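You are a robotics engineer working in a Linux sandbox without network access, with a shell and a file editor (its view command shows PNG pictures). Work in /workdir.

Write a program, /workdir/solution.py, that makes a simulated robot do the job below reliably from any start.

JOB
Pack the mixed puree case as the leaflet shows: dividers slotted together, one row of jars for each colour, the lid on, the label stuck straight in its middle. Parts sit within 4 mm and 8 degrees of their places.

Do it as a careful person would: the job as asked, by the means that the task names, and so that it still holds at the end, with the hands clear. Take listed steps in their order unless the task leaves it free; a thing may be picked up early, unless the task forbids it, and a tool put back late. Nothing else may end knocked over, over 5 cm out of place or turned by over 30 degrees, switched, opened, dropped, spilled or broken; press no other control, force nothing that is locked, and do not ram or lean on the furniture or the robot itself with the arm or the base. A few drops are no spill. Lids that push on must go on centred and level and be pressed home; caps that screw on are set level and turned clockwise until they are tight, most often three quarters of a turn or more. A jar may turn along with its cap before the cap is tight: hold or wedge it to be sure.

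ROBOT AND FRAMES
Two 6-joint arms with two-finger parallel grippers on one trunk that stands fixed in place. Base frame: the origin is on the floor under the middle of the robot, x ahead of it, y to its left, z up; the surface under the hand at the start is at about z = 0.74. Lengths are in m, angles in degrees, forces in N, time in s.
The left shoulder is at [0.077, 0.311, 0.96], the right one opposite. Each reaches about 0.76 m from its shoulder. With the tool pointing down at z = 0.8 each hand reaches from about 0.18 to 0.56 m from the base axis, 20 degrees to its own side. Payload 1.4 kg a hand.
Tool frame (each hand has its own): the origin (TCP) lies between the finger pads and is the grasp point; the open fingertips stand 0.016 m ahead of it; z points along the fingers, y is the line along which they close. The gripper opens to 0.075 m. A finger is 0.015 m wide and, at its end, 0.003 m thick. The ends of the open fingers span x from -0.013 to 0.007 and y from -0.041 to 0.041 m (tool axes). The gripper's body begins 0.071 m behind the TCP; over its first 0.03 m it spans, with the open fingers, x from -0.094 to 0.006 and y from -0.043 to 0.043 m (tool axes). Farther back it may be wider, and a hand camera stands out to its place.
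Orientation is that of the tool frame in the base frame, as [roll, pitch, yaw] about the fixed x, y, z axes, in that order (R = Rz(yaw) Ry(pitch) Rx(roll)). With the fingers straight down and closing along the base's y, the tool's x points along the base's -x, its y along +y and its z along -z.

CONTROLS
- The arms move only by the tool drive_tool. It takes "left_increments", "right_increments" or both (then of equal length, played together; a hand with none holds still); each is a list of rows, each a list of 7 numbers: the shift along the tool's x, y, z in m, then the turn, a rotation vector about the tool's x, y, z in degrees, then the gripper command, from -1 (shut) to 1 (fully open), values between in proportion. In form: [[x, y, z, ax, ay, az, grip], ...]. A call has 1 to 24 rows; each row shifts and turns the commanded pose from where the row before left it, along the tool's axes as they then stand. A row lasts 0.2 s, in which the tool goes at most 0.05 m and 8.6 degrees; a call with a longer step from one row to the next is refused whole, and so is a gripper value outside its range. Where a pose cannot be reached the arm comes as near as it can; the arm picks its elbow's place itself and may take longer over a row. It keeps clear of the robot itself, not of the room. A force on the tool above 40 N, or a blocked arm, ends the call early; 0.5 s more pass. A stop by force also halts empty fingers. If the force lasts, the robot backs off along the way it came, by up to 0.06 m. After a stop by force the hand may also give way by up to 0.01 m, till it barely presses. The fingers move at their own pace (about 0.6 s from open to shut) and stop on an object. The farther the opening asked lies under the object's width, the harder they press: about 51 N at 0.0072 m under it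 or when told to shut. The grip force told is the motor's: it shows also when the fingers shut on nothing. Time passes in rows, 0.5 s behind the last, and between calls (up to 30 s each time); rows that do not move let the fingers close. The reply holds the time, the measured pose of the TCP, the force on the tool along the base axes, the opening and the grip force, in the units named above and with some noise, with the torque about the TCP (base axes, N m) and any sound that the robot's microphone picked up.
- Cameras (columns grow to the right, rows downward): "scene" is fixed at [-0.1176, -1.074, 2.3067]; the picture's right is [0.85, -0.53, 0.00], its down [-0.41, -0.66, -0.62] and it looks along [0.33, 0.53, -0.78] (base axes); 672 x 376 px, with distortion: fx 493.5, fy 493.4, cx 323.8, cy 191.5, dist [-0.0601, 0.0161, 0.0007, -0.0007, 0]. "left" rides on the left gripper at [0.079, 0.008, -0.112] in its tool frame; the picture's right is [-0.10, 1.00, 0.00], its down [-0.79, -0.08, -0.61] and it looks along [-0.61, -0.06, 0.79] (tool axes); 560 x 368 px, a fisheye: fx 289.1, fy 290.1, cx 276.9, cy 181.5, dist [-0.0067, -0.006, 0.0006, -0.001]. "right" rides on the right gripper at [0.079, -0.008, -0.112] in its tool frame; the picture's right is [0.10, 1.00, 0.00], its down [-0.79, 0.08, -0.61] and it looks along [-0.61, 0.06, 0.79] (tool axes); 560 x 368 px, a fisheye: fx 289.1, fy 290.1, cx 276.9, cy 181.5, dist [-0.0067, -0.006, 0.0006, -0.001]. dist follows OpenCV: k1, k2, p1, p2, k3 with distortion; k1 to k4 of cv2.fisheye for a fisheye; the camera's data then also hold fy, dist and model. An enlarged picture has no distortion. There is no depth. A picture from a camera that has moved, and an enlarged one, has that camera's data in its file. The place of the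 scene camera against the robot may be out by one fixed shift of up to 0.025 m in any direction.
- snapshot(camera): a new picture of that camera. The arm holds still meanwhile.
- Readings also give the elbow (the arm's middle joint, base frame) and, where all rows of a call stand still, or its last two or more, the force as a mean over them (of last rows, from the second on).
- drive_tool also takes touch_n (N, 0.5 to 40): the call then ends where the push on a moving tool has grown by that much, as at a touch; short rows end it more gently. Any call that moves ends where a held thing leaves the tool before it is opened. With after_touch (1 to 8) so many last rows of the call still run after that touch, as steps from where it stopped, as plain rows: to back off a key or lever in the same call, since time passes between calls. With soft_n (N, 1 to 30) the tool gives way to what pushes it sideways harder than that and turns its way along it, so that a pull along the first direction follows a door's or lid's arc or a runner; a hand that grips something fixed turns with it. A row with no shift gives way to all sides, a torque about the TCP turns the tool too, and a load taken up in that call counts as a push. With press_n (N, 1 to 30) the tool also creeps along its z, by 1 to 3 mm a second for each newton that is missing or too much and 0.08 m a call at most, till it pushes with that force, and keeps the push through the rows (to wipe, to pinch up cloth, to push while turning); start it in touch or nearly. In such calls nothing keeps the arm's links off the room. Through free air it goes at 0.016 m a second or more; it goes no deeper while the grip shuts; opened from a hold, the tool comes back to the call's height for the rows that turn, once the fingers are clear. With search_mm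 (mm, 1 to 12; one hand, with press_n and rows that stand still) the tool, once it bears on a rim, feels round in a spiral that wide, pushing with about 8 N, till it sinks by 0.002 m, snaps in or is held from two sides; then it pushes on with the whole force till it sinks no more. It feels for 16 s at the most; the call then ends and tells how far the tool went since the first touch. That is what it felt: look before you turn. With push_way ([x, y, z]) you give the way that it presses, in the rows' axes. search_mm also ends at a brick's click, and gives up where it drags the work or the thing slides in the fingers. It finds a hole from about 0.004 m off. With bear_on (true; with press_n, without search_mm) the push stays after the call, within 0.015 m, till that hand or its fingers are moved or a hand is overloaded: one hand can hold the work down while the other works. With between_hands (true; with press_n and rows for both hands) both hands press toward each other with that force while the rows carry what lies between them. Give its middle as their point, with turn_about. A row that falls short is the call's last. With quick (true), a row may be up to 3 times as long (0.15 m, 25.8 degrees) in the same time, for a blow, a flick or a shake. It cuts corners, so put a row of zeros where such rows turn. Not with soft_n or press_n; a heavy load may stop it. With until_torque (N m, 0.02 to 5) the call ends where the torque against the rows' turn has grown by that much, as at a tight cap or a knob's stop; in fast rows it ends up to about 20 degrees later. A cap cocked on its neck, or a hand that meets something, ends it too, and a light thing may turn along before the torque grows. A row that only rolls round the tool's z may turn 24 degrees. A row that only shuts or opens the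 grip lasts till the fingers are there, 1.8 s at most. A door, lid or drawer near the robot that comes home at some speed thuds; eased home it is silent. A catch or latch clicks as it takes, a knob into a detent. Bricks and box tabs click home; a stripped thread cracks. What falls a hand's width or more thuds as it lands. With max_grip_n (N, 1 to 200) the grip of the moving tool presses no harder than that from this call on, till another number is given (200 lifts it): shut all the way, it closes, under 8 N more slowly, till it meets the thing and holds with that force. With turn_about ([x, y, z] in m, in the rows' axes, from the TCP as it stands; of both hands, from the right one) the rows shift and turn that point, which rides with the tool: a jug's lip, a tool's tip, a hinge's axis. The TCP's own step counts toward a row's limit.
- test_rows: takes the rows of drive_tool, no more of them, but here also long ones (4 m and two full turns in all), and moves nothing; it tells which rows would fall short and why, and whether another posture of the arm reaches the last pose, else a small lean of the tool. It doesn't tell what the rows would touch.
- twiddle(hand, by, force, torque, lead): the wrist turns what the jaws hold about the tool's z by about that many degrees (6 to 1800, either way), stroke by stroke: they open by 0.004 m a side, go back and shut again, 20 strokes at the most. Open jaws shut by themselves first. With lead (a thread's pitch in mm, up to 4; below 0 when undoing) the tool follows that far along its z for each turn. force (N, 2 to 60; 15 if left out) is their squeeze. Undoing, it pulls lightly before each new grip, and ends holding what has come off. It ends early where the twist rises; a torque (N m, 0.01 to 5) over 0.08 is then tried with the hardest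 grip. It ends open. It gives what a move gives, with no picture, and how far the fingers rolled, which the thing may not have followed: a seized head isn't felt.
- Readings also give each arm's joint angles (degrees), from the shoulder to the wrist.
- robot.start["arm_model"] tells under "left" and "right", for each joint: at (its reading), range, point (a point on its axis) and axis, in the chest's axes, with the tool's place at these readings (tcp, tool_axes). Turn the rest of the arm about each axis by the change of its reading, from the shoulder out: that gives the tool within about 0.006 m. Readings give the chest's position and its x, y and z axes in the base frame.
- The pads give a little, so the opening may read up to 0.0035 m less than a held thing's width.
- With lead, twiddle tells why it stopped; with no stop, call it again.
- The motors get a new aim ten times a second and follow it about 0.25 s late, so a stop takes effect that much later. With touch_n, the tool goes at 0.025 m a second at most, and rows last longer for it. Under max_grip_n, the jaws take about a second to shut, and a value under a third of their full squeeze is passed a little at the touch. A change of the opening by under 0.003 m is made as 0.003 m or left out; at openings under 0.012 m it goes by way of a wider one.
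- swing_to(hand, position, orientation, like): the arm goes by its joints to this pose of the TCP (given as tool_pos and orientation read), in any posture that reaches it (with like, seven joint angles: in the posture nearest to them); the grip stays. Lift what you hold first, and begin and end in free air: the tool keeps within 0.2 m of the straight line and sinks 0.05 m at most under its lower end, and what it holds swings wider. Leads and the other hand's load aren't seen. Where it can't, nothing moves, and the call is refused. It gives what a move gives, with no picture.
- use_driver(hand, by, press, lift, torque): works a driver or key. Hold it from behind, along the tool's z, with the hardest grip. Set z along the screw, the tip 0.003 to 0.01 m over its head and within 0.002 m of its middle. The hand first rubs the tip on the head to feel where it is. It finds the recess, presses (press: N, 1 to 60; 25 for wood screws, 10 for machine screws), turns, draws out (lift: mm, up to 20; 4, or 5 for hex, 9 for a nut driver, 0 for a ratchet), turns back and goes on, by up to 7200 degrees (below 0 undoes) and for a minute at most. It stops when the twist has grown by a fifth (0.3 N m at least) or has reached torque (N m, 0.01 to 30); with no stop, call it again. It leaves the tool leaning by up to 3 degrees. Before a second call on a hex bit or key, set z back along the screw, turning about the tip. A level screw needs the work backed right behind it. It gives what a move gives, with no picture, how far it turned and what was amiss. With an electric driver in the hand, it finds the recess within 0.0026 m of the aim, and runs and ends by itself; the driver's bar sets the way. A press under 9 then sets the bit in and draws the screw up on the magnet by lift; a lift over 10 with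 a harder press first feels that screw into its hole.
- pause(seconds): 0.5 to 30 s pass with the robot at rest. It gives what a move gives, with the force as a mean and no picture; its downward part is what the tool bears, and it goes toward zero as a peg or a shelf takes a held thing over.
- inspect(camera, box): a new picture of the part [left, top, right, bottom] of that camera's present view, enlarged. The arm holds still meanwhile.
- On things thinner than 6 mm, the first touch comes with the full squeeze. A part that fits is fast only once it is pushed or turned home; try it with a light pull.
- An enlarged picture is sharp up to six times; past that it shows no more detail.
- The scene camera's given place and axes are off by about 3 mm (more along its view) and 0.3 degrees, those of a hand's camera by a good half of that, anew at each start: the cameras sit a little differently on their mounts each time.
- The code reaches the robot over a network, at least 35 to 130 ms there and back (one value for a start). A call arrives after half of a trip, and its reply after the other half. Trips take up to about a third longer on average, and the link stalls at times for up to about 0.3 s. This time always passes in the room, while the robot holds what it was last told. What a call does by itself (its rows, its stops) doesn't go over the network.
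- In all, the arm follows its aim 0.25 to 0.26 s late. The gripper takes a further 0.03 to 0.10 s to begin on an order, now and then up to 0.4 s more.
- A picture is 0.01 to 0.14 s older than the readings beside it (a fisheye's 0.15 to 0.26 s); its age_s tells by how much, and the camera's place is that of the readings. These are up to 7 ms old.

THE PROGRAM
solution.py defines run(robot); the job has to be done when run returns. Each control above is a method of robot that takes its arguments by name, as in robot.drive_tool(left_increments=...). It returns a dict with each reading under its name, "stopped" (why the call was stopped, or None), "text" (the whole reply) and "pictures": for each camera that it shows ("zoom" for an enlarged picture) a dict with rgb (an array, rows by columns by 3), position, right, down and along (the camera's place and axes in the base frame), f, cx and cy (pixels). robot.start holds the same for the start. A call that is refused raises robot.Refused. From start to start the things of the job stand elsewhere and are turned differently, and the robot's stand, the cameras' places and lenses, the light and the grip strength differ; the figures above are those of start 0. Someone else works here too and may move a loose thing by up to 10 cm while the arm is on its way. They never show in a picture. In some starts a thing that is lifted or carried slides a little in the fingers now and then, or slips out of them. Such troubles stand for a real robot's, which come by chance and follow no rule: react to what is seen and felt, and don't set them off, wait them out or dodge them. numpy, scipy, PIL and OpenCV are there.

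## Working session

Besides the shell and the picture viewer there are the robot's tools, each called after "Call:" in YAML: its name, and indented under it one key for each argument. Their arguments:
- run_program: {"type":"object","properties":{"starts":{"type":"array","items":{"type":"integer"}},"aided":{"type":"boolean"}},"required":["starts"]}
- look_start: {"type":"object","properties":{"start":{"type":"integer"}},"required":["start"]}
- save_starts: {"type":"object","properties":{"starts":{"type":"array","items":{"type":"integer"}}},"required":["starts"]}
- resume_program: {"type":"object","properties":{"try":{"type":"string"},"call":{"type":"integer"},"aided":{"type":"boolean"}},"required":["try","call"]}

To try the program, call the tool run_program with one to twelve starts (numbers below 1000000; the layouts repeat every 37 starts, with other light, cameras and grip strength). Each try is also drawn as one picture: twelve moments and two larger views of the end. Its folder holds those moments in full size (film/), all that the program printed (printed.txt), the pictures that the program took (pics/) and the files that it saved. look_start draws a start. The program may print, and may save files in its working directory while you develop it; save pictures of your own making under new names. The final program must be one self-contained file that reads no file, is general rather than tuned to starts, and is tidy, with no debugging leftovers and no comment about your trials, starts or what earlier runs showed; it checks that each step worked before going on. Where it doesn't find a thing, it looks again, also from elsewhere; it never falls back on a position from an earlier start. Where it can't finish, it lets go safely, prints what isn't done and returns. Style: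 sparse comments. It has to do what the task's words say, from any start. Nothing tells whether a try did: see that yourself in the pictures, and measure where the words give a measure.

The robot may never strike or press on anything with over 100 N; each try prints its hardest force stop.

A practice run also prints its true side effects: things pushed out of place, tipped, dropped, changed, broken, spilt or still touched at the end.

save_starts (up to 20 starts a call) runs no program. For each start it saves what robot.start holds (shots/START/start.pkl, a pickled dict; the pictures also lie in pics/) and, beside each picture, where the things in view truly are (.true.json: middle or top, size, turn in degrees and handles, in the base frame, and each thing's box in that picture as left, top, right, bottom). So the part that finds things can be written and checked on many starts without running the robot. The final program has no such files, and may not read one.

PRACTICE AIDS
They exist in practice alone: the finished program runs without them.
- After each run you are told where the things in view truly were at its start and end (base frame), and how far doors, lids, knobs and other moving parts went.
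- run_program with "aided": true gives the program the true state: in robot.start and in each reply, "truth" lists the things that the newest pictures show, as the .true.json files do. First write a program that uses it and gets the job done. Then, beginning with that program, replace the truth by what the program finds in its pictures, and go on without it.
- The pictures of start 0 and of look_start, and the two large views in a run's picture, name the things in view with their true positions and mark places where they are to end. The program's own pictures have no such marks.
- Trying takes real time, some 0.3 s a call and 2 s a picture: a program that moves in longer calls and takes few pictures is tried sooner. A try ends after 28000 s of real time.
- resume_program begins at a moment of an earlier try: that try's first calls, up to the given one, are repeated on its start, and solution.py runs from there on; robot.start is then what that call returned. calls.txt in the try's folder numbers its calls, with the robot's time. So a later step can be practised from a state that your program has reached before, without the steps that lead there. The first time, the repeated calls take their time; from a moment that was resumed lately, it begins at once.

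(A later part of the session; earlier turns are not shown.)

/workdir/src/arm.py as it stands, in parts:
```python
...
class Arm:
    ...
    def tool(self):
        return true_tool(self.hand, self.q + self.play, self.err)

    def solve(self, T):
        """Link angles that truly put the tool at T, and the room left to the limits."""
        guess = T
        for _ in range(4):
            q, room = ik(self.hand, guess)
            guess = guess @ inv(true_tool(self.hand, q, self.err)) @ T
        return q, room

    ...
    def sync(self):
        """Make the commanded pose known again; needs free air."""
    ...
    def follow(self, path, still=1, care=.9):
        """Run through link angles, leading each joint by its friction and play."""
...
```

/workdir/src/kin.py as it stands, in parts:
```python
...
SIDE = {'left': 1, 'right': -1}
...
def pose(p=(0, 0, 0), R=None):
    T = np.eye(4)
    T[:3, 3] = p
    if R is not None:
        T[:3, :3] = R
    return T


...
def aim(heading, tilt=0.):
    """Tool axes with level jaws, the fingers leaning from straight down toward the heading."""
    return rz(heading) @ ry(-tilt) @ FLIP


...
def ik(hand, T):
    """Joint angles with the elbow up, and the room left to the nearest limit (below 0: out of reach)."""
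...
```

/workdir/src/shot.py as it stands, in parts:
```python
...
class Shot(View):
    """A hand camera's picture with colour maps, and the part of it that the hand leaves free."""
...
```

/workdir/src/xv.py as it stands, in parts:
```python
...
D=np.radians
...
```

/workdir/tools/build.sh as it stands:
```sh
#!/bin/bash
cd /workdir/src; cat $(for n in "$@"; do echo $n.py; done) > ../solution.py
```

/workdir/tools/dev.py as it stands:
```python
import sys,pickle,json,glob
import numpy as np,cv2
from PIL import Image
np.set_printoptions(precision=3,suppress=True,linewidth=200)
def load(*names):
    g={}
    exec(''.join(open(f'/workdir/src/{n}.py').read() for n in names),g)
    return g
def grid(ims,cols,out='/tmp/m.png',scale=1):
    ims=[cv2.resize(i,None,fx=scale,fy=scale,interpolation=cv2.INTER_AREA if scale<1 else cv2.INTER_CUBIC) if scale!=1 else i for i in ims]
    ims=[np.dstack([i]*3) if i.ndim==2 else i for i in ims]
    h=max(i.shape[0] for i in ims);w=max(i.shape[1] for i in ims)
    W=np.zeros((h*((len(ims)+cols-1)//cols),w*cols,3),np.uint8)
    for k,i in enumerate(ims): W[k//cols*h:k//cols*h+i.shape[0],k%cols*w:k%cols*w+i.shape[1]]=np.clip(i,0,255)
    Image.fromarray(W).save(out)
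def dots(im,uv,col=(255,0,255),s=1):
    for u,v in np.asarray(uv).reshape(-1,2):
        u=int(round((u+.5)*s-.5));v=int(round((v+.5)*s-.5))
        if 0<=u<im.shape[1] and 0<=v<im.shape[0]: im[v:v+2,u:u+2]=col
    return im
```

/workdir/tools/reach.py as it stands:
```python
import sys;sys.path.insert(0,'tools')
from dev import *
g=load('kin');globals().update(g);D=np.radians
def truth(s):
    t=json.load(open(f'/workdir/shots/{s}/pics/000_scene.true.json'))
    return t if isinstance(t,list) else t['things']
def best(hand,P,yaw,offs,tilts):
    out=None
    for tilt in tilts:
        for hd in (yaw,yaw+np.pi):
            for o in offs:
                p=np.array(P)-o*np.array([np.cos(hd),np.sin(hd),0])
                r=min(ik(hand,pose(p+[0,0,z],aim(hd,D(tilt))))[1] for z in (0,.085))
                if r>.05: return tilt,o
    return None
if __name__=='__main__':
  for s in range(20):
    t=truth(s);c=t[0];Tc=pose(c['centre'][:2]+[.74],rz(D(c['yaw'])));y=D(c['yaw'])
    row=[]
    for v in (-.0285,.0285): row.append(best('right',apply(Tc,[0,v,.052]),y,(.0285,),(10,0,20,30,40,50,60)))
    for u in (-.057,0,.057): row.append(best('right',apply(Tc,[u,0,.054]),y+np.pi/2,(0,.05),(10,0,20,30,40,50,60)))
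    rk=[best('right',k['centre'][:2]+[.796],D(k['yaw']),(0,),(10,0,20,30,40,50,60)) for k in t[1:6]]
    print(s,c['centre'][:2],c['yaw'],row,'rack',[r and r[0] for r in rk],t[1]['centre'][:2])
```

Call:
run_program:
  starts: [0,1,2,3,5,8,10,11,13,14,15,19]
  aided: true

```text
start 0: the program ran to its end; ended at 29 s after 14 calls; force stops 0; side effects: none; picture: runs/009_start0/film.png
truly, at the start (base frame, m): puree case middle [0.484, -0.066, 0.777], turned -89.0 degrees; long divider strip middle [0.332, -0.307, 0.772], turned -94.0 degrees; long divider strip middle [0.362, -0.308, 0.772], turned -94.0 degrees; short divider strip middle [0.391, -0.31, 0.773], turned -94.0 degrees; short divider strip middle [0.421, -0.312, 0.773], turned -94.0 degrees; short divider strip middle [0.451, -0.314, 0.773], turned -94.0 degrees; puree jar middle [0.385, 0.372, 0.774], turned 77.0 degrees; puree jar middle [0.639, 0.192, 0.774], turned -55.0 degrees; puree jar middle [0.348, 0.119, 0.774], turned -125.0 degrees; puree jar middle [0.454, 0.104, 0.774], turned -73.0 degrees; puree jar middle [0.472, 0.402, 0.774], turned -42.0 degrees; puree jar middle [0.552, 0.262, 0.774], turned 167.0 degrees; puree jar middle [0.44, 0.272, 0.774], turned 44.0 degrees; puree jar middle [0.544, 0.172, 0.774], turned -94.0 degrees; puree jar middle [0.581, 0.363, 0.774], turned 158.0 degrees; puree jar middle [0.357, 0.259, 0.774], turned 7.0 degrees
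truly, at the end (base frame, m): puree case middle [0.484, -0.066, 0.777], turned -89.0 degrees; long divider strip middle [0.332, -0.307, 0.772], turned -94.0 degrees; long divider strip middle [0.362, -0.308, 0.772], turned -94.0 degrees; short divider strip middle [0.391, -0.31, 0.773], turned -94.0 degrees; short divider strip middle [0.421, -0.312, 0.773], turned -94.0 degrees; short divider strip middle [0.451, -0.314, 0.773], turned -94.0 degrees; puree jar middle [0.385, 0.372, 0.774], turned 77.0 degrees; puree jar middle [0.639, 0.192, 0.774], turned -55.0 degrees; puree jar middle [0.348, 0.119, 0.774], turned -125.0 degrees; puree jar middle [0.454, 0.104, 0.774], turned -73.0 degrees; puree jar middle [0.472, 0.402, 0.774], turned -42.0 degrees; puree jar middle [0.552, 0.262, 0.774], turned 167.0 degrees; puree jar middle [0.44, 0.272, 0.774], turned 44.0 degrees; puree jar middle [0.544, 0.172, 0.774], turned -94.0 degrees; puree jar middle [0.581, 0.363, 0.774], turned 158.0 degrees; puree jar middle [0.357, 0.259, 0.774], turned 7.0 degrees
skip wide
skip wide
skip wide
skip wide
skip case
skip case
skip wide
skip wide
skip case

start 1: the program ran to its end; ended at 33 s after 16 calls; force stops 0; side effects: none; picture: runs/009_start1/film.png
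truly, at the start (base frame, m): puree case middle [0.477, -0.153, 0.777], turned 179.0 degrees; long divider strip middle [0.248, -0.398, 0.772], turned -89.0 degrees; long divider strip middle [0.278, -0.397, 0.772], turned -89.0 degrees; short divider strip middle [0.308, -0.397, 0.773], turned -89.0 degrees; short divider strip middle [0.338, -0.396, 0.773], turned -89.0 degrees; short divider strip middle [0.368, -0.396, 0.773], turned -89.0 degrees; puree jar middle [0.261, 0.265, 0.774], turned 54.0 degrees; puree jar middle [0.39, 0.066, 0.774], turned 88.0 degrees; puree jar middle [0.445, 0.169, 0.774], turned -21.0 degrees; puree jar middle [0.26, -0.019, 0.774], turned 20.0 degrees; puree jar middle [0.415, 0.437, 0.774], turned 136.0 degrees; puree jar middle [0.551, 0.062, 0.774], turned -138.0 degrees; puree jar middle [0.336, 0.167, 0.774], turned 143.0 degrees; puree jar middle [0.299, 0.075, 0.774], turned 122.0 degrees; puree jar middle [0.428, 0.311, 0.774], turned 160.0 degrees; puree jar middle [0.28, 0.402, 0.774], turned 118.0 degrees
truly, at the end (base frame, m): puree case middle [0.477, -0.153, 0.777], turned 179.0 degrees; long divider strip middle [0.248, -0.398, 0.772], turned -89.0 degrees; long divider strip middle [0.278, -0.397, 0.772], turned -89.0 degrees; short divider strip middle [0.308, -0.397, 0.773], turned -89.0 degrees; short divider strip middle [0.338, -0.396, 0.773], turned -89.0 degrees; short divider strip middle [0.368, -0.396, 0.773], turned -89.0 degrees; puree jar middle [0.261, 0.265, 0.774], turned 54.0 degrees; puree jar middle [0.39, 0.066, 0.774], turned 88.0 degrees; puree jar middle [0.445, 0.169, 0.774], turned -21.0 degrees; puree jar middle [0.26, -0.019, 0.774], turned 20.0 degrees; puree jar middle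 [0.415, 0.437, 0.774], turned 136.0 degrees; puree jar middle [0.551, 0.062, 0.774], turned -138.0 degrees; puree jar middle [0.336, 0.167, 0.774], turned 143.0 degrees; puree jar middle [0.299, 0.075, 0.774], turned 122.0 degrees; puree jar middle [0.428, 0.311, 0.774], turned 160.0 degrees; puree jar middle [0.28, 0.402, 0.774], turned 118.0 degrees
skip wide
skip wide
skip wide
skip wide
skip wide
skip wide
skip case
skip case

start 2: the program ran to its end; ended at 26 s after 13 calls; force stops 0; side effects: none; picture: runs/009_start2/film.png
truly, at the start (base frame, m): puree case middle [0.474, -0.023, 0.777], turned -94.0 degrees; long divider strip middle [0.353, -0.338, 0.772], turned -102.0 degrees; long divider strip middle [0.382, -0.344, 0.772], turned -102.0 degrees; short divider strip middle [0.411, -0.35, 0.773], turned -102.0 degrees; short divider strip middle [0.441, -0.356, 0.773], turned -102.0 degrees; short divider strip middle [0.47, -0.362, 0.773], turned -102.0 degrees; puree jar middle [0.483, 0.519, 0.774], turned -169.0 degrees; puree jar middle [0.416, 0.231, 0.774], turned -89.0 degrees; puree jar middle [0.543, 0.31, 0.774], turned -117.0 degrees; puree jar middle [0.412, 0.437, 0.774], turned -169.0 degrees; puree jar middle [0.655, 0.216, 0.774], turned -61.0 degrees; puree jar middle [0.504, 0.225, 0.774], turned -111.0 degrees; puree jar middle [0.385, 0.151, 0.774], turned 161.0 degrees; puree jar middle [0.534, 0.404, 0.774], turned -42.0 degrees; puree jar middle [0.669, 0.506, 0.774], turned 80.0 degrees; puree jar middle [0.654, -0.137, 0.774], turned 92.0 degrees
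truly, at the end (base frame, m): puree case middle [0.474, -0.023, 0.777], turned -94.0 degrees; long divider strip middle [0.353, -0.338, 0.772], turned -102.0 degrees; long divider strip middle [0.382, -0.344, 0.772], turned -102.0 degrees; short divider strip middle [0.411, -0.35, 0.773], turned -102.0 degrees; short divider strip middle [0.441, -0.356, 0.773], turned -102.0 degrees; short divider strip middle [0.47, -0.362, 0.773], turned -102.0 degrees; puree jar middle [0.483, 0.519, 0.774], turned -169.0 degrees; puree jar middle [0.653, 0.125, 0.774], turned 127.0 degrees; puree jar middle [0.416, 0.231, 0.774], turned -89.0 degrees; puree jar middle [0.543, 0.31, 0.774], turned -117.0 degrees; puree jar middle [0.412, 0.437, 0.774], turned -169.0 degrees; puree jar middle [0.655, 0.216, 0.774], turned -61.0 degrees; puree jar middle [0.504, 0.225, 0.774], turned -111.0 degrees; puree jar middle [0.385, 0.151, 0.774], turned 161.0 degrees; puree jar middle [0.534, 0.404, 0.774], turned -42.0 degrees; puree jar middle [0.669, 0.506, 0.774], turned 80.0 degrees
skip wide
skip wide
skip wide
skip wide
skip case
skip case
skip case
skip case
skip wide
skip wide

start 3: the program ran to its end; ended at 17 s after 8 calls; force stops 0; side effects: none; picture: runs/009_start3/film.png
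truly, at the start (base frame, m): puree case middle [0.563, -0.067, 0.777], turned -2.0 degrees; long divider strip middle [0.34, -0.339, 0.772], turned -96.0 degrees; long divider strip middle [0.369, -0.343, 0.772], turned -96.0 degrees; short divider strip middle [0.399, -0.346, 0.773], turned -96.0 degrees; short divider strip middle [0.429, -0.35, 0.773], turned -96.0 degrees; short divider strip middle [0.459, -0.353, 0.773], turned -96.0 degrees; puree jar middle [0.552, 0.255, 0.774], turned -74.0 degrees; puree jar middle [0.528, 0.348, 0.774], turned 146.0 degrees; puree jar middle [0.365, -0.15, 0.774], turned 87.0 degrees; puree jar middle [0.44, 0.12, 0.774], turned -116.0 degrees; puree jar middle [0.477, 0.255, 0.774], turned -97.0 degrees; puree jar middle [0.628, 0.085, 0.774], turned 175.0 degrees; puree jar middle [0.528, 0.099, 0.774], turned 21.0 degrees; puree jar middle [0.417, 0.501, 0.774], turned 139.0 degrees; puree jar middle [0.626, 0.173, 0.774], turned -121.0 degrees; puree jar middle [0.353, 0.219, 0.774], turned -79.0 degrees
truly, at the end (base frame, m): puree case middle [0.563, -0.067, 0.777], turned -2.0 degrees; long divider strip middle [0.34, -0.339, 0.772], turned -96.0 degrees; long divider strip middle [0.369, -0.343, 0.772], turned -96.0 degrees; short divider strip middle [0.399, -0.346, 0.773], turned -96.0 degrees; short divider strip middle [0.429, -0.35, 0.773], turned -96.0 degrees; short divider strip middle [0.459, -0.353, 0.773], turned -96.0 degrees; puree jar middle [0.552, 0.255, 0.774], turned -74.0 degrees; puree jar middle [0.528, 0.348, 0.774], turned 146.0 degrees; puree jar middle [0.365, -0.15, 0.774], turned 87.0 degrees; puree jar middle [0.44, 0.12, 0.774], turned -116.0 degrees; puree jar middle [0.477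, 0.255, 0.774], turned -97.0 degrees; puree jar middle [0.628, 0.085, 0.774], turned 175.0 degrees; puree jar middle [0.528, 0.099, 0.774], turned 21.0 degrees; puree jar middle [0.417, 0.501, 0.774], turned 139.0 degrees; puree jar middle [0.626, 0.173, 0.774], turned -121.0 degrees; puree jar middle [0.353, 0.219, 0.774], turned -79.0 degrees
skip wide
skip wide
skip wide
skip wide
skip case
skip case
skip case
skip case
skip wide
skip wide
skip case
skip case

start 5: the program ran to its end; ended at 21 s after 10 calls; force stops 0; side effects: none; picture: runs/009_start5/film.png
truly, at the start (base frame, m): puree case middle [0.499, -0.073, 0.777], turned -89.0 degrees; long divider strip middle [0.346, -0.315, 0.772], turned -89.0 degrees; long divider strip middle [0.376, -0.315, 0.772], turned -89.0 degrees; short divider strip middle [0.406, -0.314, 0.773], turned -89.0 degrees; short divider strip middle [0.436, -0.314, 0.773], turned -89.0 degrees; short divider strip middle [0.466, -0.313, 0.773], turned -89.0 degrees; puree jar middle [0.65, 0.142, 0.774], turned -42.0 degrees; puree jar middle [0.367, 0.246, 0.774], turned -92.0 degrees; puree jar middle [0.354, -0.092, 0.774], turned 27.0 degrees; puree jar middle [0.359, 0.156, 0.774], turned -15.0 degrees; puree jar middle [0.465, 0.5, 0.774], turned 74.0 degrees; puree jar middle [0.449, 0.117, 0.774], turned 19.0 degrees; puree jar middle [0.678, -0.012, 0.774], turned -152.0 degrees; puree jar middle [0.378, 0.346, 0.774], turned 104.0 degrees; puree jar middle [0.481, 0.389, 0.774], turned -68.0 degrees; puree jar middle [0.559, 0.339, 0.774], turned -90.0 degrees
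truly, at the end (base frame, m): puree case middle [0.499, -0.073, 0.777], turned -89.0 degrees; long divider strip middle [0.346, -0.315, 0.772], turned -89.0 degrees; long divider strip middle [0.376, -0.315, 0.772], turned -89.0 degrees; short divider strip middle [0.406, -0.314, 0.773], turned -89.0 degrees; short divider strip middle [0.436, -0.314, 0.773], turned -89.0 degrees; short divider strip middle [0.466, -0.313, 0.773], turned -89.0 degrees; puree jar middle [0.65, 0.142, 0.774], turned -42.0 degrees; puree jar middle [0.367, 0.246, 0.774], turned -92.0 degrees; puree jar middle [0.354, -0.092, 0.774], turned 27.0 degrees; puree jar middle [0.359, 0.156, 0.774], turned -15.0 degrees; puree jar middle [0.465, 0.5, 0.774], turned 74.0 degrees; puree jar middle [0.449, 0.117, 0.774], turned 19.0 degrees; puree jar middle [0.678, -0.012, 0.774], turned -152.0 degrees; puree jar middle [0.378, 0.346, 0.774], turned 104.0 degrees; puree jar middle [0.481, 0.389, 0.774], turned -68.0 degrees; puree jar middle [0.559, 0.339, 0.774], turned -90.0 degrees
skip wide
skip wide
skip wide
skip wide
skip case
skip case
skip case
skip case
skip wide
skip wide
skip case

start 8: the program ran to its end; ended at 43 s after 21 calls; force stops 0; side effects: none; picture: runs/009_start8/film.png
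truly, at the start (base frame, m): puree case middle [0.393, -0.03, 0.777], turned 162.0 degrees; long divider strip middle [0.296, -0.292, 0.772], turned -97.0 degrees; long divider strip middle [0.325, -0.296, 0.772], turned -97.0 degrees; short divider strip middle [0.355, -0.3, 0.773], turned -97.0 degrees; short divider strip middle [0.385, -0.303, 0.773], turned -97.0 degrees; short divider strip middle [0.415, -0.307, 0.773], turned -97.0 degrees; puree jar middle [0.606, 0.069, 0.774], turned -175.0 degrees; puree jar middle [0.389, 0.416, 0.774], turned 36.0 degrees; puree jar middle [0.308, 0.316, 0.774], turned 92.0 degrees; puree jar middle [0.528, 0.213, 0.774], turned -130.0 degrees; puree jar middle [0.29, 0.406, 0.774], turned 36.0 degrees; puree jar middle [0.465, 0.543, 0.774], turned -11.0 degrees; puree jar middle [0.623, 0.21, 0.774], turned 10.0 degrees; puree jar middle [0.383, 0.152, 0.774], turned 33.0 degrees; puree jar middle [0.536, 0.441, 0.774], turned 39.0 degrees; puree jar middle [0.355, 0.507, 0.774], turned -159.0 degrees
truly, at the end (base frame, m): puree case middle [0.393, -0.03, 0.777], turned 162.0 degrees; long divider strip middle [0.296, -0.292, 0.772], turned -97.0 degrees; long divider strip middle [0.325, -0.296, 0.772], turned -97.0 degrees; short divider strip middle [0.355, -0.3, 0.773], turned -97.0 degrees; short divider strip middle [0.385, -0.303, 0.773], turned -97.0 degrees; short divider strip middle [0.415, -0.307, 0.773], turned -97.0 degrees; puree jar middle [0.606, 0.069, 0.774], turned -175.0 degrees; puree jar middle [0.389, 0.416, 0.774], turned 36.0 degrees; puree jar middle [0.308, 0.316, 0.774], turned 92.0 degrees; puree jar middle [0.528, 0.213, 0.774], turned -130.0 degrees; puree jar middle [0.29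, 0.406, 0.774], turned 36.0 degrees; puree jar middle [0.465, 0.543, 0.774], turned -11.0 degrees; puree jar middle [0.623, 0.21, 0.774], turned 10.0 degrees; puree jar middle [0.383, 0.152, 0.774], turned 33.0 degrees; puree jar middle [0.536, 0.441, 0.774], turned 39.0 degrees; puree jar middle [0.355, 0.507, 0.774], turned -159.0 degrees
skip wide
skip wide
skip wide
skip wide
skip wide
skip wide

start 10: the program ran to its end; ended at 25 s after 13 calls; force stops 0; side effects: none; picture: runs/009_start10/film.png
truly, at the start (base frame, m): puree case middle [0.467, -0.206, 0.777], turned -86.0 degrees; long divider strip middle [0.312, -0.507, 0.772], turned -88.0 degrees; long divider strip middle [0.342, -0.505, 0.772], turned -88.0 degrees; short divider strip middle [0.372, -0.504, 0.773], turned -88.0 degrees; short divider strip middle [0.402, -0.503, 0.773], turned -88.0 degrees; short divider strip middle [0.432, -0.502, 0.773], turned -88.0 degrees; puree jar middle [0.521, 0.223, 0.774], turned 87.0 degrees; puree jar middle [0.472, 0.025, 0.774], turned 53.0 degrees; puree jar middle [0.404, 0.147, 0.774], turned 16.0 degrees; puree jar middle [0.652, -0.031, 0.774], turned 97.0 degrees; puree jar middle [0.286, 0.358, 0.774], turned 160.0 degrees; puree jar middle [0.636, -0.178, 0.774], turned -7.0 degrees; puree jar middle [0.519, 0.304, 0.774], turned 12.0 degrees; puree jar middle [0.313, -0.216, 0.774], turned 9.0 degrees; puree jar middle [0.437, 0.403, 0.774], turned -128.0 degrees; puree jar middle [0.354, 0.232, 0.774], turned -43.0 degrees
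truly, at the end (base frame, m): puree case middle [0.467, -0.206, 0.777], turned -86.0 degrees; long divider strip middle [0.312, -0.507, 0.772], turned -88.0 degrees; long divider strip middle [0.342, -0.505, 0.772], turned -88.0 degrees; short divider strip middle [0.372, -0.504, 0.773], turned -88.0 degrees; short divider strip middle [0.402, -0.503, 0.773], turned -88.0 degrees; short divider strip middle [0.432, -0.502, 0.773], turned -88.0 degrees; puree jar middle [0.521, 0.223, 0.774], turned 87.0 degrees; puree jar middle [0.472, 0.025, 0.774], turned 53.0 degrees; puree jar middle [0.404, 0.147, 0.774], turned 16.0 degrees; puree jar middle [0.652, -0.031, 0.774], turned 97.0 degrees; puree jar middle [0.286, 0.358, 0.774], turned 160.0 degrees; puree jar middle [0.636, -0.178, 0.774], turned -7.0 degrees; puree jar middle [0.519, 0.304, 0.774], turned 12.0 degrees; puree jar middle [0.313, -0.216, 0.774], turned 9.0 degrees; puree jar middle [0.437, 0.403, 0.774], turned -128.0 degrees; puree jar middle [0.354, 0.232, 0.774], turned -43.0 degrees
skip wide
skip wide
skip wide
skip wide
skip wide
skip wide
skip case
skip case
skip case

start 11: the program ran to its end; ended at 10 s after 5 calls; force stops 0; side effects: none; picture: runs/009_start11/film.png
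truly, at the start (base frame, m): puree case middle [0.537, -0.153, 0.777], turned -96.0 degrees; long divider strip middle [0.33, -0.409, 0.772], turned -94.0 degrees; long divider strip middle [0.36, -0.41, 0.772], turned -94.0 degrees; short divider strip middle [0.39, -0.412, 0.773], turned -94.0 degrees; short divider strip middle [0.42, -0.414, 0.773], turned -94.0 degrees; short divider strip middle [0.45, -0.416, 0.773], turned -94.0 degrees; puree jar middle [0.44, 0.421, 0.774], turned -98.0 degrees; puree jar middle [0.432, 0.172, 0.774], turned -35.0 degrees; puree jar middle [0.305, 0.1, 0.774], turned 175.0 degrees; puree jar middle [0.513, 0.069, 0.774], turned 133.0 degrees; puree jar middle [0.344, 0.349, 0.774], turned 124.0 degrees; puree jar middle [0.604, 0.104, 0.774], turned -146.0 degrees; puree jar middle [0.402, 0.043, 0.774], turned 29.0 degrees; puree jar middle [0.351, -0.109, 0.774], turned 8.0 degrees; puree jar middle [0.496, 0.284, 0.774], turned -45.0 degrees; puree jar middle [0.312, 0.186, 0.774], turned -96.0 degrees
truly, at the end (base frame, m): puree case middle [0.537, -0.153, 0.777], turned -96.0 degrees; long divider strip middle [0.33, -0.409, 0.772], turned -94.0 degrees; long divider strip middle [0.36, -0.41, 0.772], turned -94.0 degrees; short divider strip middle [0.39, -0.412, 0.773], turned -94.0 degrees; short divider strip middle [0.42, -0.414, 0.773], turned -94.0 degrees; short divider strip middle [0.45, -0.416, 0.773], turned -94.0 degrees; puree jar middle [0.44, 0.421, 0.774], turned -98.0 degrees; puree jar middle [0.432, 0.172, 0.774], turned -35.0 degrees; puree jar middle [0.305, 0.1, 0.774], turned 175.0 degrees; puree jar middle [0.513, 0.069, 0.774], turned 133.0 degrees; puree jar middle [0.344, 0.349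, 0.774], turned 124.0 degrees; puree jar middle [0.604, 0.104, 0.774], turned -146.0 degrees; puree jar middle [0.402, 0.043, 0.774], turned 29.0 degrees; puree jar middle [0.351, -0.109, 0.774], turned 8.0 degrees; puree jar middle [0.496, 0.284, 0.774], turned -45.0 degrees; puree jar middle [0.312, 0.186, 0.774], turned -96.0 degrees
skip wide
skip wide
skip wide
skip wide
skip case
skip case
skip case
skip case
skip wide
skip wide
skip case
skip case
skip case

start 13: the program ran to its end; ended at 12 s after 5 calls; force stops 0; side effects: none; picture: runs/009_start13/film.png
truly, at the start (base frame, m): puree case middle [0.584, -0.188, 0.777], turned -97.0 degrees; long divider strip middle [0.394, -0.468, 0.772], turned -86.0 degrees; long divider strip middle [0.424, -0.466, 0.772], turned -86.0 degrees; short divider strip middle [0.454, -0.464, 0.773], turned -86.0 degrees; short divider strip middle [0.484, -0.461, 0.773], turned -86.0 degrees; short divider strip middle [0.514, -0.459, 0.773], turned -86.0 degrees; puree jar middle [0.541, 0.273, 0.774], turned 27.0 degrees; puree jar middle [0.428, 0.363, 0.774], turned -132.0 degrees; puree jar middle [0.511, 0.099, 0.774], turned 173.0 degrees; puree jar middle [0.409, -0.258, 0.774], turned -125.0 degrees; puree jar middle [0.429, 0.235, 0.774], turned 24.0 degrees; puree jar middle [0.639, 0.189, 0.774], turned 114.0 degrees; puree jar middle [0.416, 0.15, 0.774], turned 80.0 degrees; puree jar middle [0.404, -0.03, 0.774], turned 144.0 degrees; puree jar middle [0.746, 0.341, 0.774], turned 53.0 degrees; puree jar middle [0.594, 0.075, 0.774], turned -173.0 degrees
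truly, at the end (base frame, m): puree case middle [0.584, -0.188, 0.777], turned -97.0 degrees; long divider strip middle [0.394, -0.468, 0.772], turned -86.0 degrees; long divider strip middle [0.424, -0.466, 0.772], turned -86.0 degrees; short divider strip middle [0.454, -0.464, 0.773], turned -86.0 degrees; short divider strip middle [0.484, -0.461, 0.773], turned -86.0 degrees; short divider strip middle [0.514, -0.459, 0.773], turned -86.0 degrees; puree jar middle [0.541, 0.273, 0.774], turned 27.0 degrees; puree jar middle [0.428, 0.363, 0.774], turned -132.0 degrees; puree jar middle [0.511, 0.099, 0.774], turned 173.0 degrees; puree jar middle [0.409, -0.258, 0.774], turned -125.0 degrees; puree jar middle [0.429, 0.235, 0.774], turned 24.0 degrees; puree jar middle [0.639, 0.189, 0.774], turned 114.0 degrees; puree jar middle [0.416, 0.15, 0.774], turned 80.0 degrees; puree jar middle [0.404, -0.03, 0.774], turned 144.0 degrees; puree jar middle [0.746, 0.341, 0.774], turned 53.0 degrees; puree jar middle [0.594, 0.075, 0.774], turned -173.0 degrees
skip wide
skip wide
skip wide
skip wide
skip case
skip case
skip case
skip case
skip wide
skip wide
skip case
skip case
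skip case

start 14: the program ran to its end; ended at 41 s after 20 calls; force stops 0; side effects: none; picture: runs/009_start14/film.png
truly, at the start (base frame, m): puree case middle [0.401, -0.051, 0.777], turned -88.0 degrees; long divider strip middle [0.24, -0.299, 0.772], turned -100.0 degrees; long divider strip middle [0.269, -0.304, 0.772], turned -100.0 degrees; short divider strip middle [0.299, -0.309, 0.773], turned -100.0 degrees; short divider strip middle [0.328, -0.315, 0.773], turned -100.0 degrees; short divider strip middle [0.358, -0.32, 0.773], turned -100.0 degrees; puree jar middle [0.432, 0.235, 0.774], turned -135.0 degrees; puree jar middle [0.337, 0.394, 0.774], turned -156.0 degrees; puree jar middle [0.287, 0.53, 0.774], turned -69.0 degrees; puree jar middle [0.248, -0.021, 0.774], turned 36.0 degrees; puree jar middle [0.393, 0.506, 0.774], turned 81.0 degrees; puree jar middle [0.605, 0.104, 0.774], turned -173.0 degrees; puree jar middle [0.342, 0.314, 0.774], turned 10.0 degrees; puree jar middle [0.272, 0.166, 0.774], turned -146.0 degrees; puree jar middle [0.447, 0.347, 0.774], turned 121.0 degrees; puree jar middle [0.487, 0.491, 0.774], turned 0.0 degrees
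truly, at the end (base frame, m): puree case middle [0.401, -0.051, 0.777], turned -88.0 degrees; long divider strip middle [0.24, -0.299, 0.772], turned -100.0 degrees; long divider strip middle [0.269, -0.304, 0.772], turned -100.0 degrees; short divider strip middle [0.299, -0.309, 0.773], turned -100.0 degrees; short divider strip middle [0.328, -0.315, 0.773], turned -100.0 degrees; short divider strip middle [0.358, -0.32, 0.773], turned -100.0 degrees; puree jar middle [0.432, 0.235, 0.774], turned -135.0 degrees; puree jar middle [0.337, 0.394, 0.774], turned -156.0 degrees; puree jar middle [0.287, 0.53, 0.774], turned -69.0 degrees; puree jar middle [0.248, -0.021, 0.774], turned 36.0 degrees; puree jar middle [0.393, 0.506, 0.774], turned 81.0 degrees; puree jar middle [0.605, 0.104, 0.774], turned -173.0 degrees; puree jar middle [0.342, 0.314, 0.774], turned 10.0 degrees; puree jar middle [0.272, 0.166, 0.774], turned -146.0 degrees; puree jar middle [0.447, 0.347, 0.774], turned 121.0 degrees; puree jar middle [0.487, 0.491, 0.774], turned 0.0 degrees
skip wide
skip wide
skip wide
skip wide
skip wide
skip wide

start 15: the program ran to its end; ended at 12 s after 5 calls; force stops 0; side effects: none; picture: runs/009_start15/film.png
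truly, at the start (base frame, m): puree case middle [0.547, -0.121, 0.777], turned -93.0 degrees; long divider strip middle [0.419, -0.418, 0.772], turned -99.0 degrees; long divider strip middle [0.449, -0.422, 0.772], turned -99.0 degrees; short divider strip middle [0.478, -0.427, 0.773], turned -99.0 degrees; short divider strip middle [0.508, -0.432, 0.773], turned -99.0 degrees; short divider strip middle [0.538, -0.436, 0.773], turned -99.0 degrees; puree jar middle [0.474, 0.239, 0.774], turned 95.0 degrees; puree jar middle [0.586, 0.118, 0.774], turned 11.0 degrees; puree jar middle [0.406, 0.394, 0.774], turned 118.0 degrees; puree jar middle [0.676, 0.085, 0.774], turned 173.0 degrees; puree jar middle [0.395, 0.269, 0.774], turned 90.0 degrees; puree jar middle [0.695, -0.021, 0.774], turned -105.0 degrees; puree jar middle [0.508, 0.42, 0.774], turned -14.0 degrees; puree jar middle [0.401, -0.197, 0.774], turned -155.0 degrees; puree jar middle [0.615, 0.29, 0.774], turned 53.0 degrees; puree jar middle [0.399, 0.116, 0.774], turned -54.0 degrees
truly, at the end (base frame, m): puree case middle [0.547, -0.121, 0.777], turned -93.0 degrees; long divider strip middle [0.419, -0.418, 0.772], turned -99.0 degrees; long divider strip middle [0.449, -0.422, 0.772], turned -99.0 degrees; short divider strip middle [0.478, -0.427, 0.773], turned -99.0 degrees; short divider strip middle [0.508, -0.432, 0.773], turned -99.0 degrees; short divider strip middle [0.538, -0.436, 0.773], turned -99.0 degrees; puree jar middle [0.474, 0.239, 0.774], turned 95.0 degrees; puree jar middle [0.586, 0.118, 0.774], turned 11.0 degrees; puree jar middle [0.406, 0.394, 0.774], turned 118.0 degrees; puree jar middle [0.676, 0.085, 0.774], turned 173.0 degrees; puree jar middle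 [0.395, 0.269, 0.774], turned 90.0 degrees; puree jar middle [0.695, -0.021, 0.774], turned -105.0 degrees; puree jar middle [0.508, 0.42, 0.774], turned -14.0 degrees; puree jar middle [0.401, -0.197, 0.774], turned -155.0 degrees; puree jar middle [0.615, 0.29, 0.774], turned 53.0 degrees; puree jar middle [0.399, 0.116, 0.774], turned -54.0 degrees
skip wide
skip wide
skip wide
skip wide
skip case
skip case
skip case
skip case
skip wide
skip wide
skip case
skip case
skip case

start 19: the program ran to its end; ended at 27 s after 13 calls; force stops 0; side effects: none; picture: runs/009_start19/film.png
truly, at the start (base frame, m): puree case middle [0.505, -0.121, 0.777], turned 177.0 degrees; long divider strip middle [0.287, -0.369, 0.772], turned -95.0 degrees; long divider strip middle [0.317, -0.372, 0.772], turned -95.0 degrees; short divider strip middle [0.346, -0.375, 0.773], turned -95.0 degrees; short divider strip middle [0.376, -0.377, 0.773], turned -95.0 degrees; short divider strip middle [0.406, -0.38, 0.773], turned -95.0 degrees; puree jar middle [0.412, 0.294, 0.774], turned -167.0 degrees; puree jar middle [0.502, 0.328, 0.774], turned 103.0 degrees; puree jar middle [0.313, -0.135, 0.774], turned -41.0 degrees; puree jar middle [0.312, -0.012, 0.774], turned 101.0 degrees; puree jar middle [0.322, 0.301, 0.774], turned -143.0 degrees; puree jar middle [0.392, 0.496, 0.774], turned 44.0 degrees; puree jar middle [0.615, 0.398, 0.774], turned 95.0 degrees; puree jar middle [0.31, 0.137, 0.774], turned 5.0 degrees; puree jar middle [0.394, 0.399, 0.774], turned 150.0 degrees; puree jar middle [0.511, 0.156, 0.774], turned -169.0 degrees
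truly, at the end (base frame, m): puree case middle [0.505, -0.121, 0.777], turned 177.0 degrees; long divider strip middle [0.287, -0.369, 0.772], turned -95.0 degrees; long divider strip middle [0.317, -0.372, 0.772], turned -95.0 degrees; short divider strip middle [0.346, -0.375, 0.773], turned -95.0 degrees; short divider strip middle [0.376, -0.377, 0.773], turned -95.0 degrees; short divider strip middle [0.406, -0.38, 0.773], turned -95.0 degrees; puree jar middle [0.412, 0.294, 0.774], turned -167.0 degrees; puree jar middle [0.502, 0.328, 0.774], turned 103.0 degrees; puree jar middle [0.313, -0.135, 0.774], turned -41.0 degrees; puree jar middle [0.312, -0.012, 0.774], turned 101.0 degrees; puree jar middle [0.322, 0.301, 0.774], turned -143.0 degrees; puree jar middle [0.392, 0.496, 0.774], turned 44.0 degrees; puree jar middle [0.615, 0.398, 0.774], turned 95.0 degrees; puree jar middle [0.31, 0.137, 0.774], turned 5.0 degrees; puree jar middle [0.394, 0.399, 0.774], turned 150.0 degrees; puree jar middle [0.511, 0.156, 0.774], turned -169.0 degrees
skip wide
skip wide
skip wide
skip wide
skip case
skip wide
skip wide
skip case
skip case
```

```bash
cd /workdir && python3 -c "
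import sys;sys.path.insert(0,'tools')
from dev import *
globals().update(load('kin'));D=np.radians
for z in (.8,.86,.9,.94,.98,1.02,1.06,1.1):
    row=[]
    for t in (-10,0,10,20,30,45,60,70,80,90):
        rs=[r for r in np.arange(.05,.85,.01) if ik('right',pose([.06+r,-.3,z],aim(0,D(t))))[1]>.04]
        row.append('%d:%.2f-%.2f'%(t,rs[0],rs[-1]) if rs else '%d:--'%t)
    print(z,' '.join(row))
"
```

```text
0.8 -10:0.05-0.44 0:0.05-0.48 10:0.07-0.52 20:0.12-0.56 30:0.17-0.60 45:0.25-0.66 60:0.31-0.71 70:0.38-0.74 80:0.49-0.75 90:0.58-0.75
0.86 -10:0.05-0.41 0:0.05-0.46 10:0.05-0.51 20:0.05-0.55 30:0.07-0.59 45:0.14-0.66 60:0.29-0.71 70:0.33-0.74 80:0.41-0.76 90:0.53-0.76
0.9 -10:0.05-0.38 0:0.05-0.44 10:0.05-0.49 20:0.05-0.54 30:0.05-0.58 45:0.12-0.65 60:0.19-0.70 70:0.31-0.73 80:0.35-0.76 90:0.48-0.77
0.94 -10:0.05-0.34 0:0.05-0.41 10:0.05-0.47 20:0.05-0.52 30:0.05-0.56 45:0.09-0.63 60:0.17-0.69 70:0.21-0.73 80:0.32-0.75 90:0.36-0.77
0.98 -10:0.11-0.26 0:0.08-0.37 10:0.07-0.44 20:0.06-0.50 30:0.05-0.54 45:0.09-0.62 60:0.14-0.68 70:0.19-0.72 80:0.23-0.75 90:0.34-0.76
1.02 -10:-- 0:0.18-0.27 10:0.12-0.40 20:0.09-0.47 30:0.07-0.52 45:0.09-0.59 60:0.13-0.66 70:0.16-0.70 80:0.21-0.74 90:0.24-0.76
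1.06 -10:-- 0:-- 10:0.22-0.30 20:0.13-0.43 30:0.10-0.49 45:0.09-0.57 60:0.13-0.64 70:0.15-0.69 80:0.18-0.72 90:0.22-0.75
1.1 -10:-- 0:-- 10:-- 20:0.22-0.34 30:0.14-0.45 45:0.09-0.54 60:0.13-0.62 70:0.15-0.67 80:0.16-0.70 90:0.19-0.73
```

```bash
cd /workdir && cat > src/xv.py <<'EOF'
import pickle
np.set_printoptions(precision=2,suppress=True,linewidth=160)
D=np.radians
def viewpoint(arm,P,dist,turn,lean):
    radial=np.arctan2(P[1]-.3*SIDE[arm.hand],P[0]-.06)
    options=sorted((abs(dl)/20+abs(k)*abs(turn)/40+abs(dd)/.06,dl,k,dd) for dl in range(-15,40,5) for k in (0,.25,.5,.75,1) for dd in (0,-.04,.04,.08,.14,.2))
    for _,dl,k,dd in options:
        h,l=radial+D(turn*(1-k)),D(lean+dl)
        R=aim(h,l-D(19));eye=P-(dist+dd)*np.array([np.sin(l)*np.cos(h),np.sin(l)*np.sin(h),-np.cos(l)])
        T=pose(eye-R@arm.mount[:3,3],R)
        if eye[0]>.16 and T[2,3]>.865 and eye[2]>.88 and ik(arm.hand,T)[1]>.08: return T
def joint_move(arm,T):
    a=arm.q+arm.play;b=arm.solve(T)[0];n=int(abs(b-a).max()/.1+np.linalg.norm(T[:3,3]-arm.tool()[:3,3])/.05)+2
    s=np.arange(1,n+1)/n;s=.5*s+.5*(3*s*s-2*s**3)
    arm.follow([a+(b-a)*k for k in s],still=2)
def run(robot):
    arms={h:Arm(robot,h) for h in SIDE};log=[]
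    t=[x for x in robot.start['truth'] if x['name']=='puree case'][0]
    C=np.array(t['centre'][:2]+[.815]);K=np.array(robot.start['truth'][3]['centre'][:2]+[.79])
    for h,a in arms.items(): a.sync()
    def see(a,T,tag):
        if T is None or a.solve(T)[1]<.02: print('skip',tag);return
        joint_move(a,T)
        p=robot.snapshot(camera=a.hand)['pictures'][a.hand];s=Shot(p,a)
        log.append(dict(tag=tag,hand=a.hand,pic=p,opening=a.opening,link=s.link,mount=a.mount))
    L,R=arms['left'],arms['right']
    see(L,pose([.28,.45,1.0],aim(D(8),D(8))),'wide')
    see(R,pose([.28,-.45,1.0],aim(D(-8),D(8))),'wide')
    see(R,pose([.44,-.32,.99],aim(D(-5),D(10))),'wide')
    see(R,pose([.28,-.14,1.0],aim(D(12),D(8))),'wide')
    for turn,lean,dist in [(0,28,.26),(55,28,.24),(-50,28,.24),(0,48,.22),(15,20,.19)]:
        see(R,viewpoint(R,C,dist,turn,lean),'case')
    for turn,lean,dist in [(0,30,.22),(60,25,.2)]:
        see(R,viewpoint(R,K,dist,turn,lean),'rack')
    for turn,lean,dist in [(0,35,.24),(-40,50,.24)]:
        see(R,viewpoint(R,K+[.22,-.02,.01],dist,turn,lean),'lid')
    joint_move(R,pose([.28,-.45,1.0],aim(D(-8),D(8))))
    see(L,pose([.44,.32,.99],aim(D(5),D(10))),'wide')
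    see(L,pose([.28,.14,1.0],aim(D(-12),D(8))),'wide')
    for turn,lean,dist in [(0,45,.28),(-40,45,.28),(35,35,.26)]:
        see(L,viewpoint(L,C,dist,turn,lean),'case')
    pickle.dump(dict(log=log,truth=robot.start['truth']),open('log.pkl','wb'))
EOF
tools/build.sh kin view track shot arm world xv; python3 -c "
import sys;sys.path.insert(0,'tools')
from dev import *
from reach import truth
globals().update(load('kin','view','track','shot','arm','world','xv'))
class R_: start=pickle.load(open('shots/0/start.pkl','rb'))
A={h:Arm(R_,h) for h in SIDE}
print([ik('right',T)[1] for T in (pose([.28,-.45,1.0],aim(D(-8),D(8))),pose([.44,-.32,.99],aim(D(-5),D(10))),pose([.28,-.14,1.0],aim(D(12),D(8))))])
for s in (1,3,8,13,14,15):
    t=truth(s);C=np.array(t[0]['centre'][:2]+[.815]);K=np.array(t[3]['centre'][:2]+[.79])
    print([viewpoint(A[h],P,d,tu,l) is not None for h,P,tu,l,d in [('right',C,0,28,.26),('right',C,55,28,.24),('right',C,-50,28,.24),('right',C,15,20,.19),('right',K,60,25,.2),('right',K+[.22,0,0],0,35,.24),('left',C,0,45,.28),('left',C,35,35,.26)]])
"
```

```text
[np.float64(0.25218283099167893), np.float64(0.2388649425512832), np.float64(0.25363451343632737)]
[True, True, True, True, True, True, True, True]
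[True, True, True, True, True, True, True, True]
[True, True, True, True, True, True, True, True]
[True, True, True, True, True, True, True, True]
[True, True, True, True, True, True, True, True]
[True, True, True, True, True, True, True, True]
```

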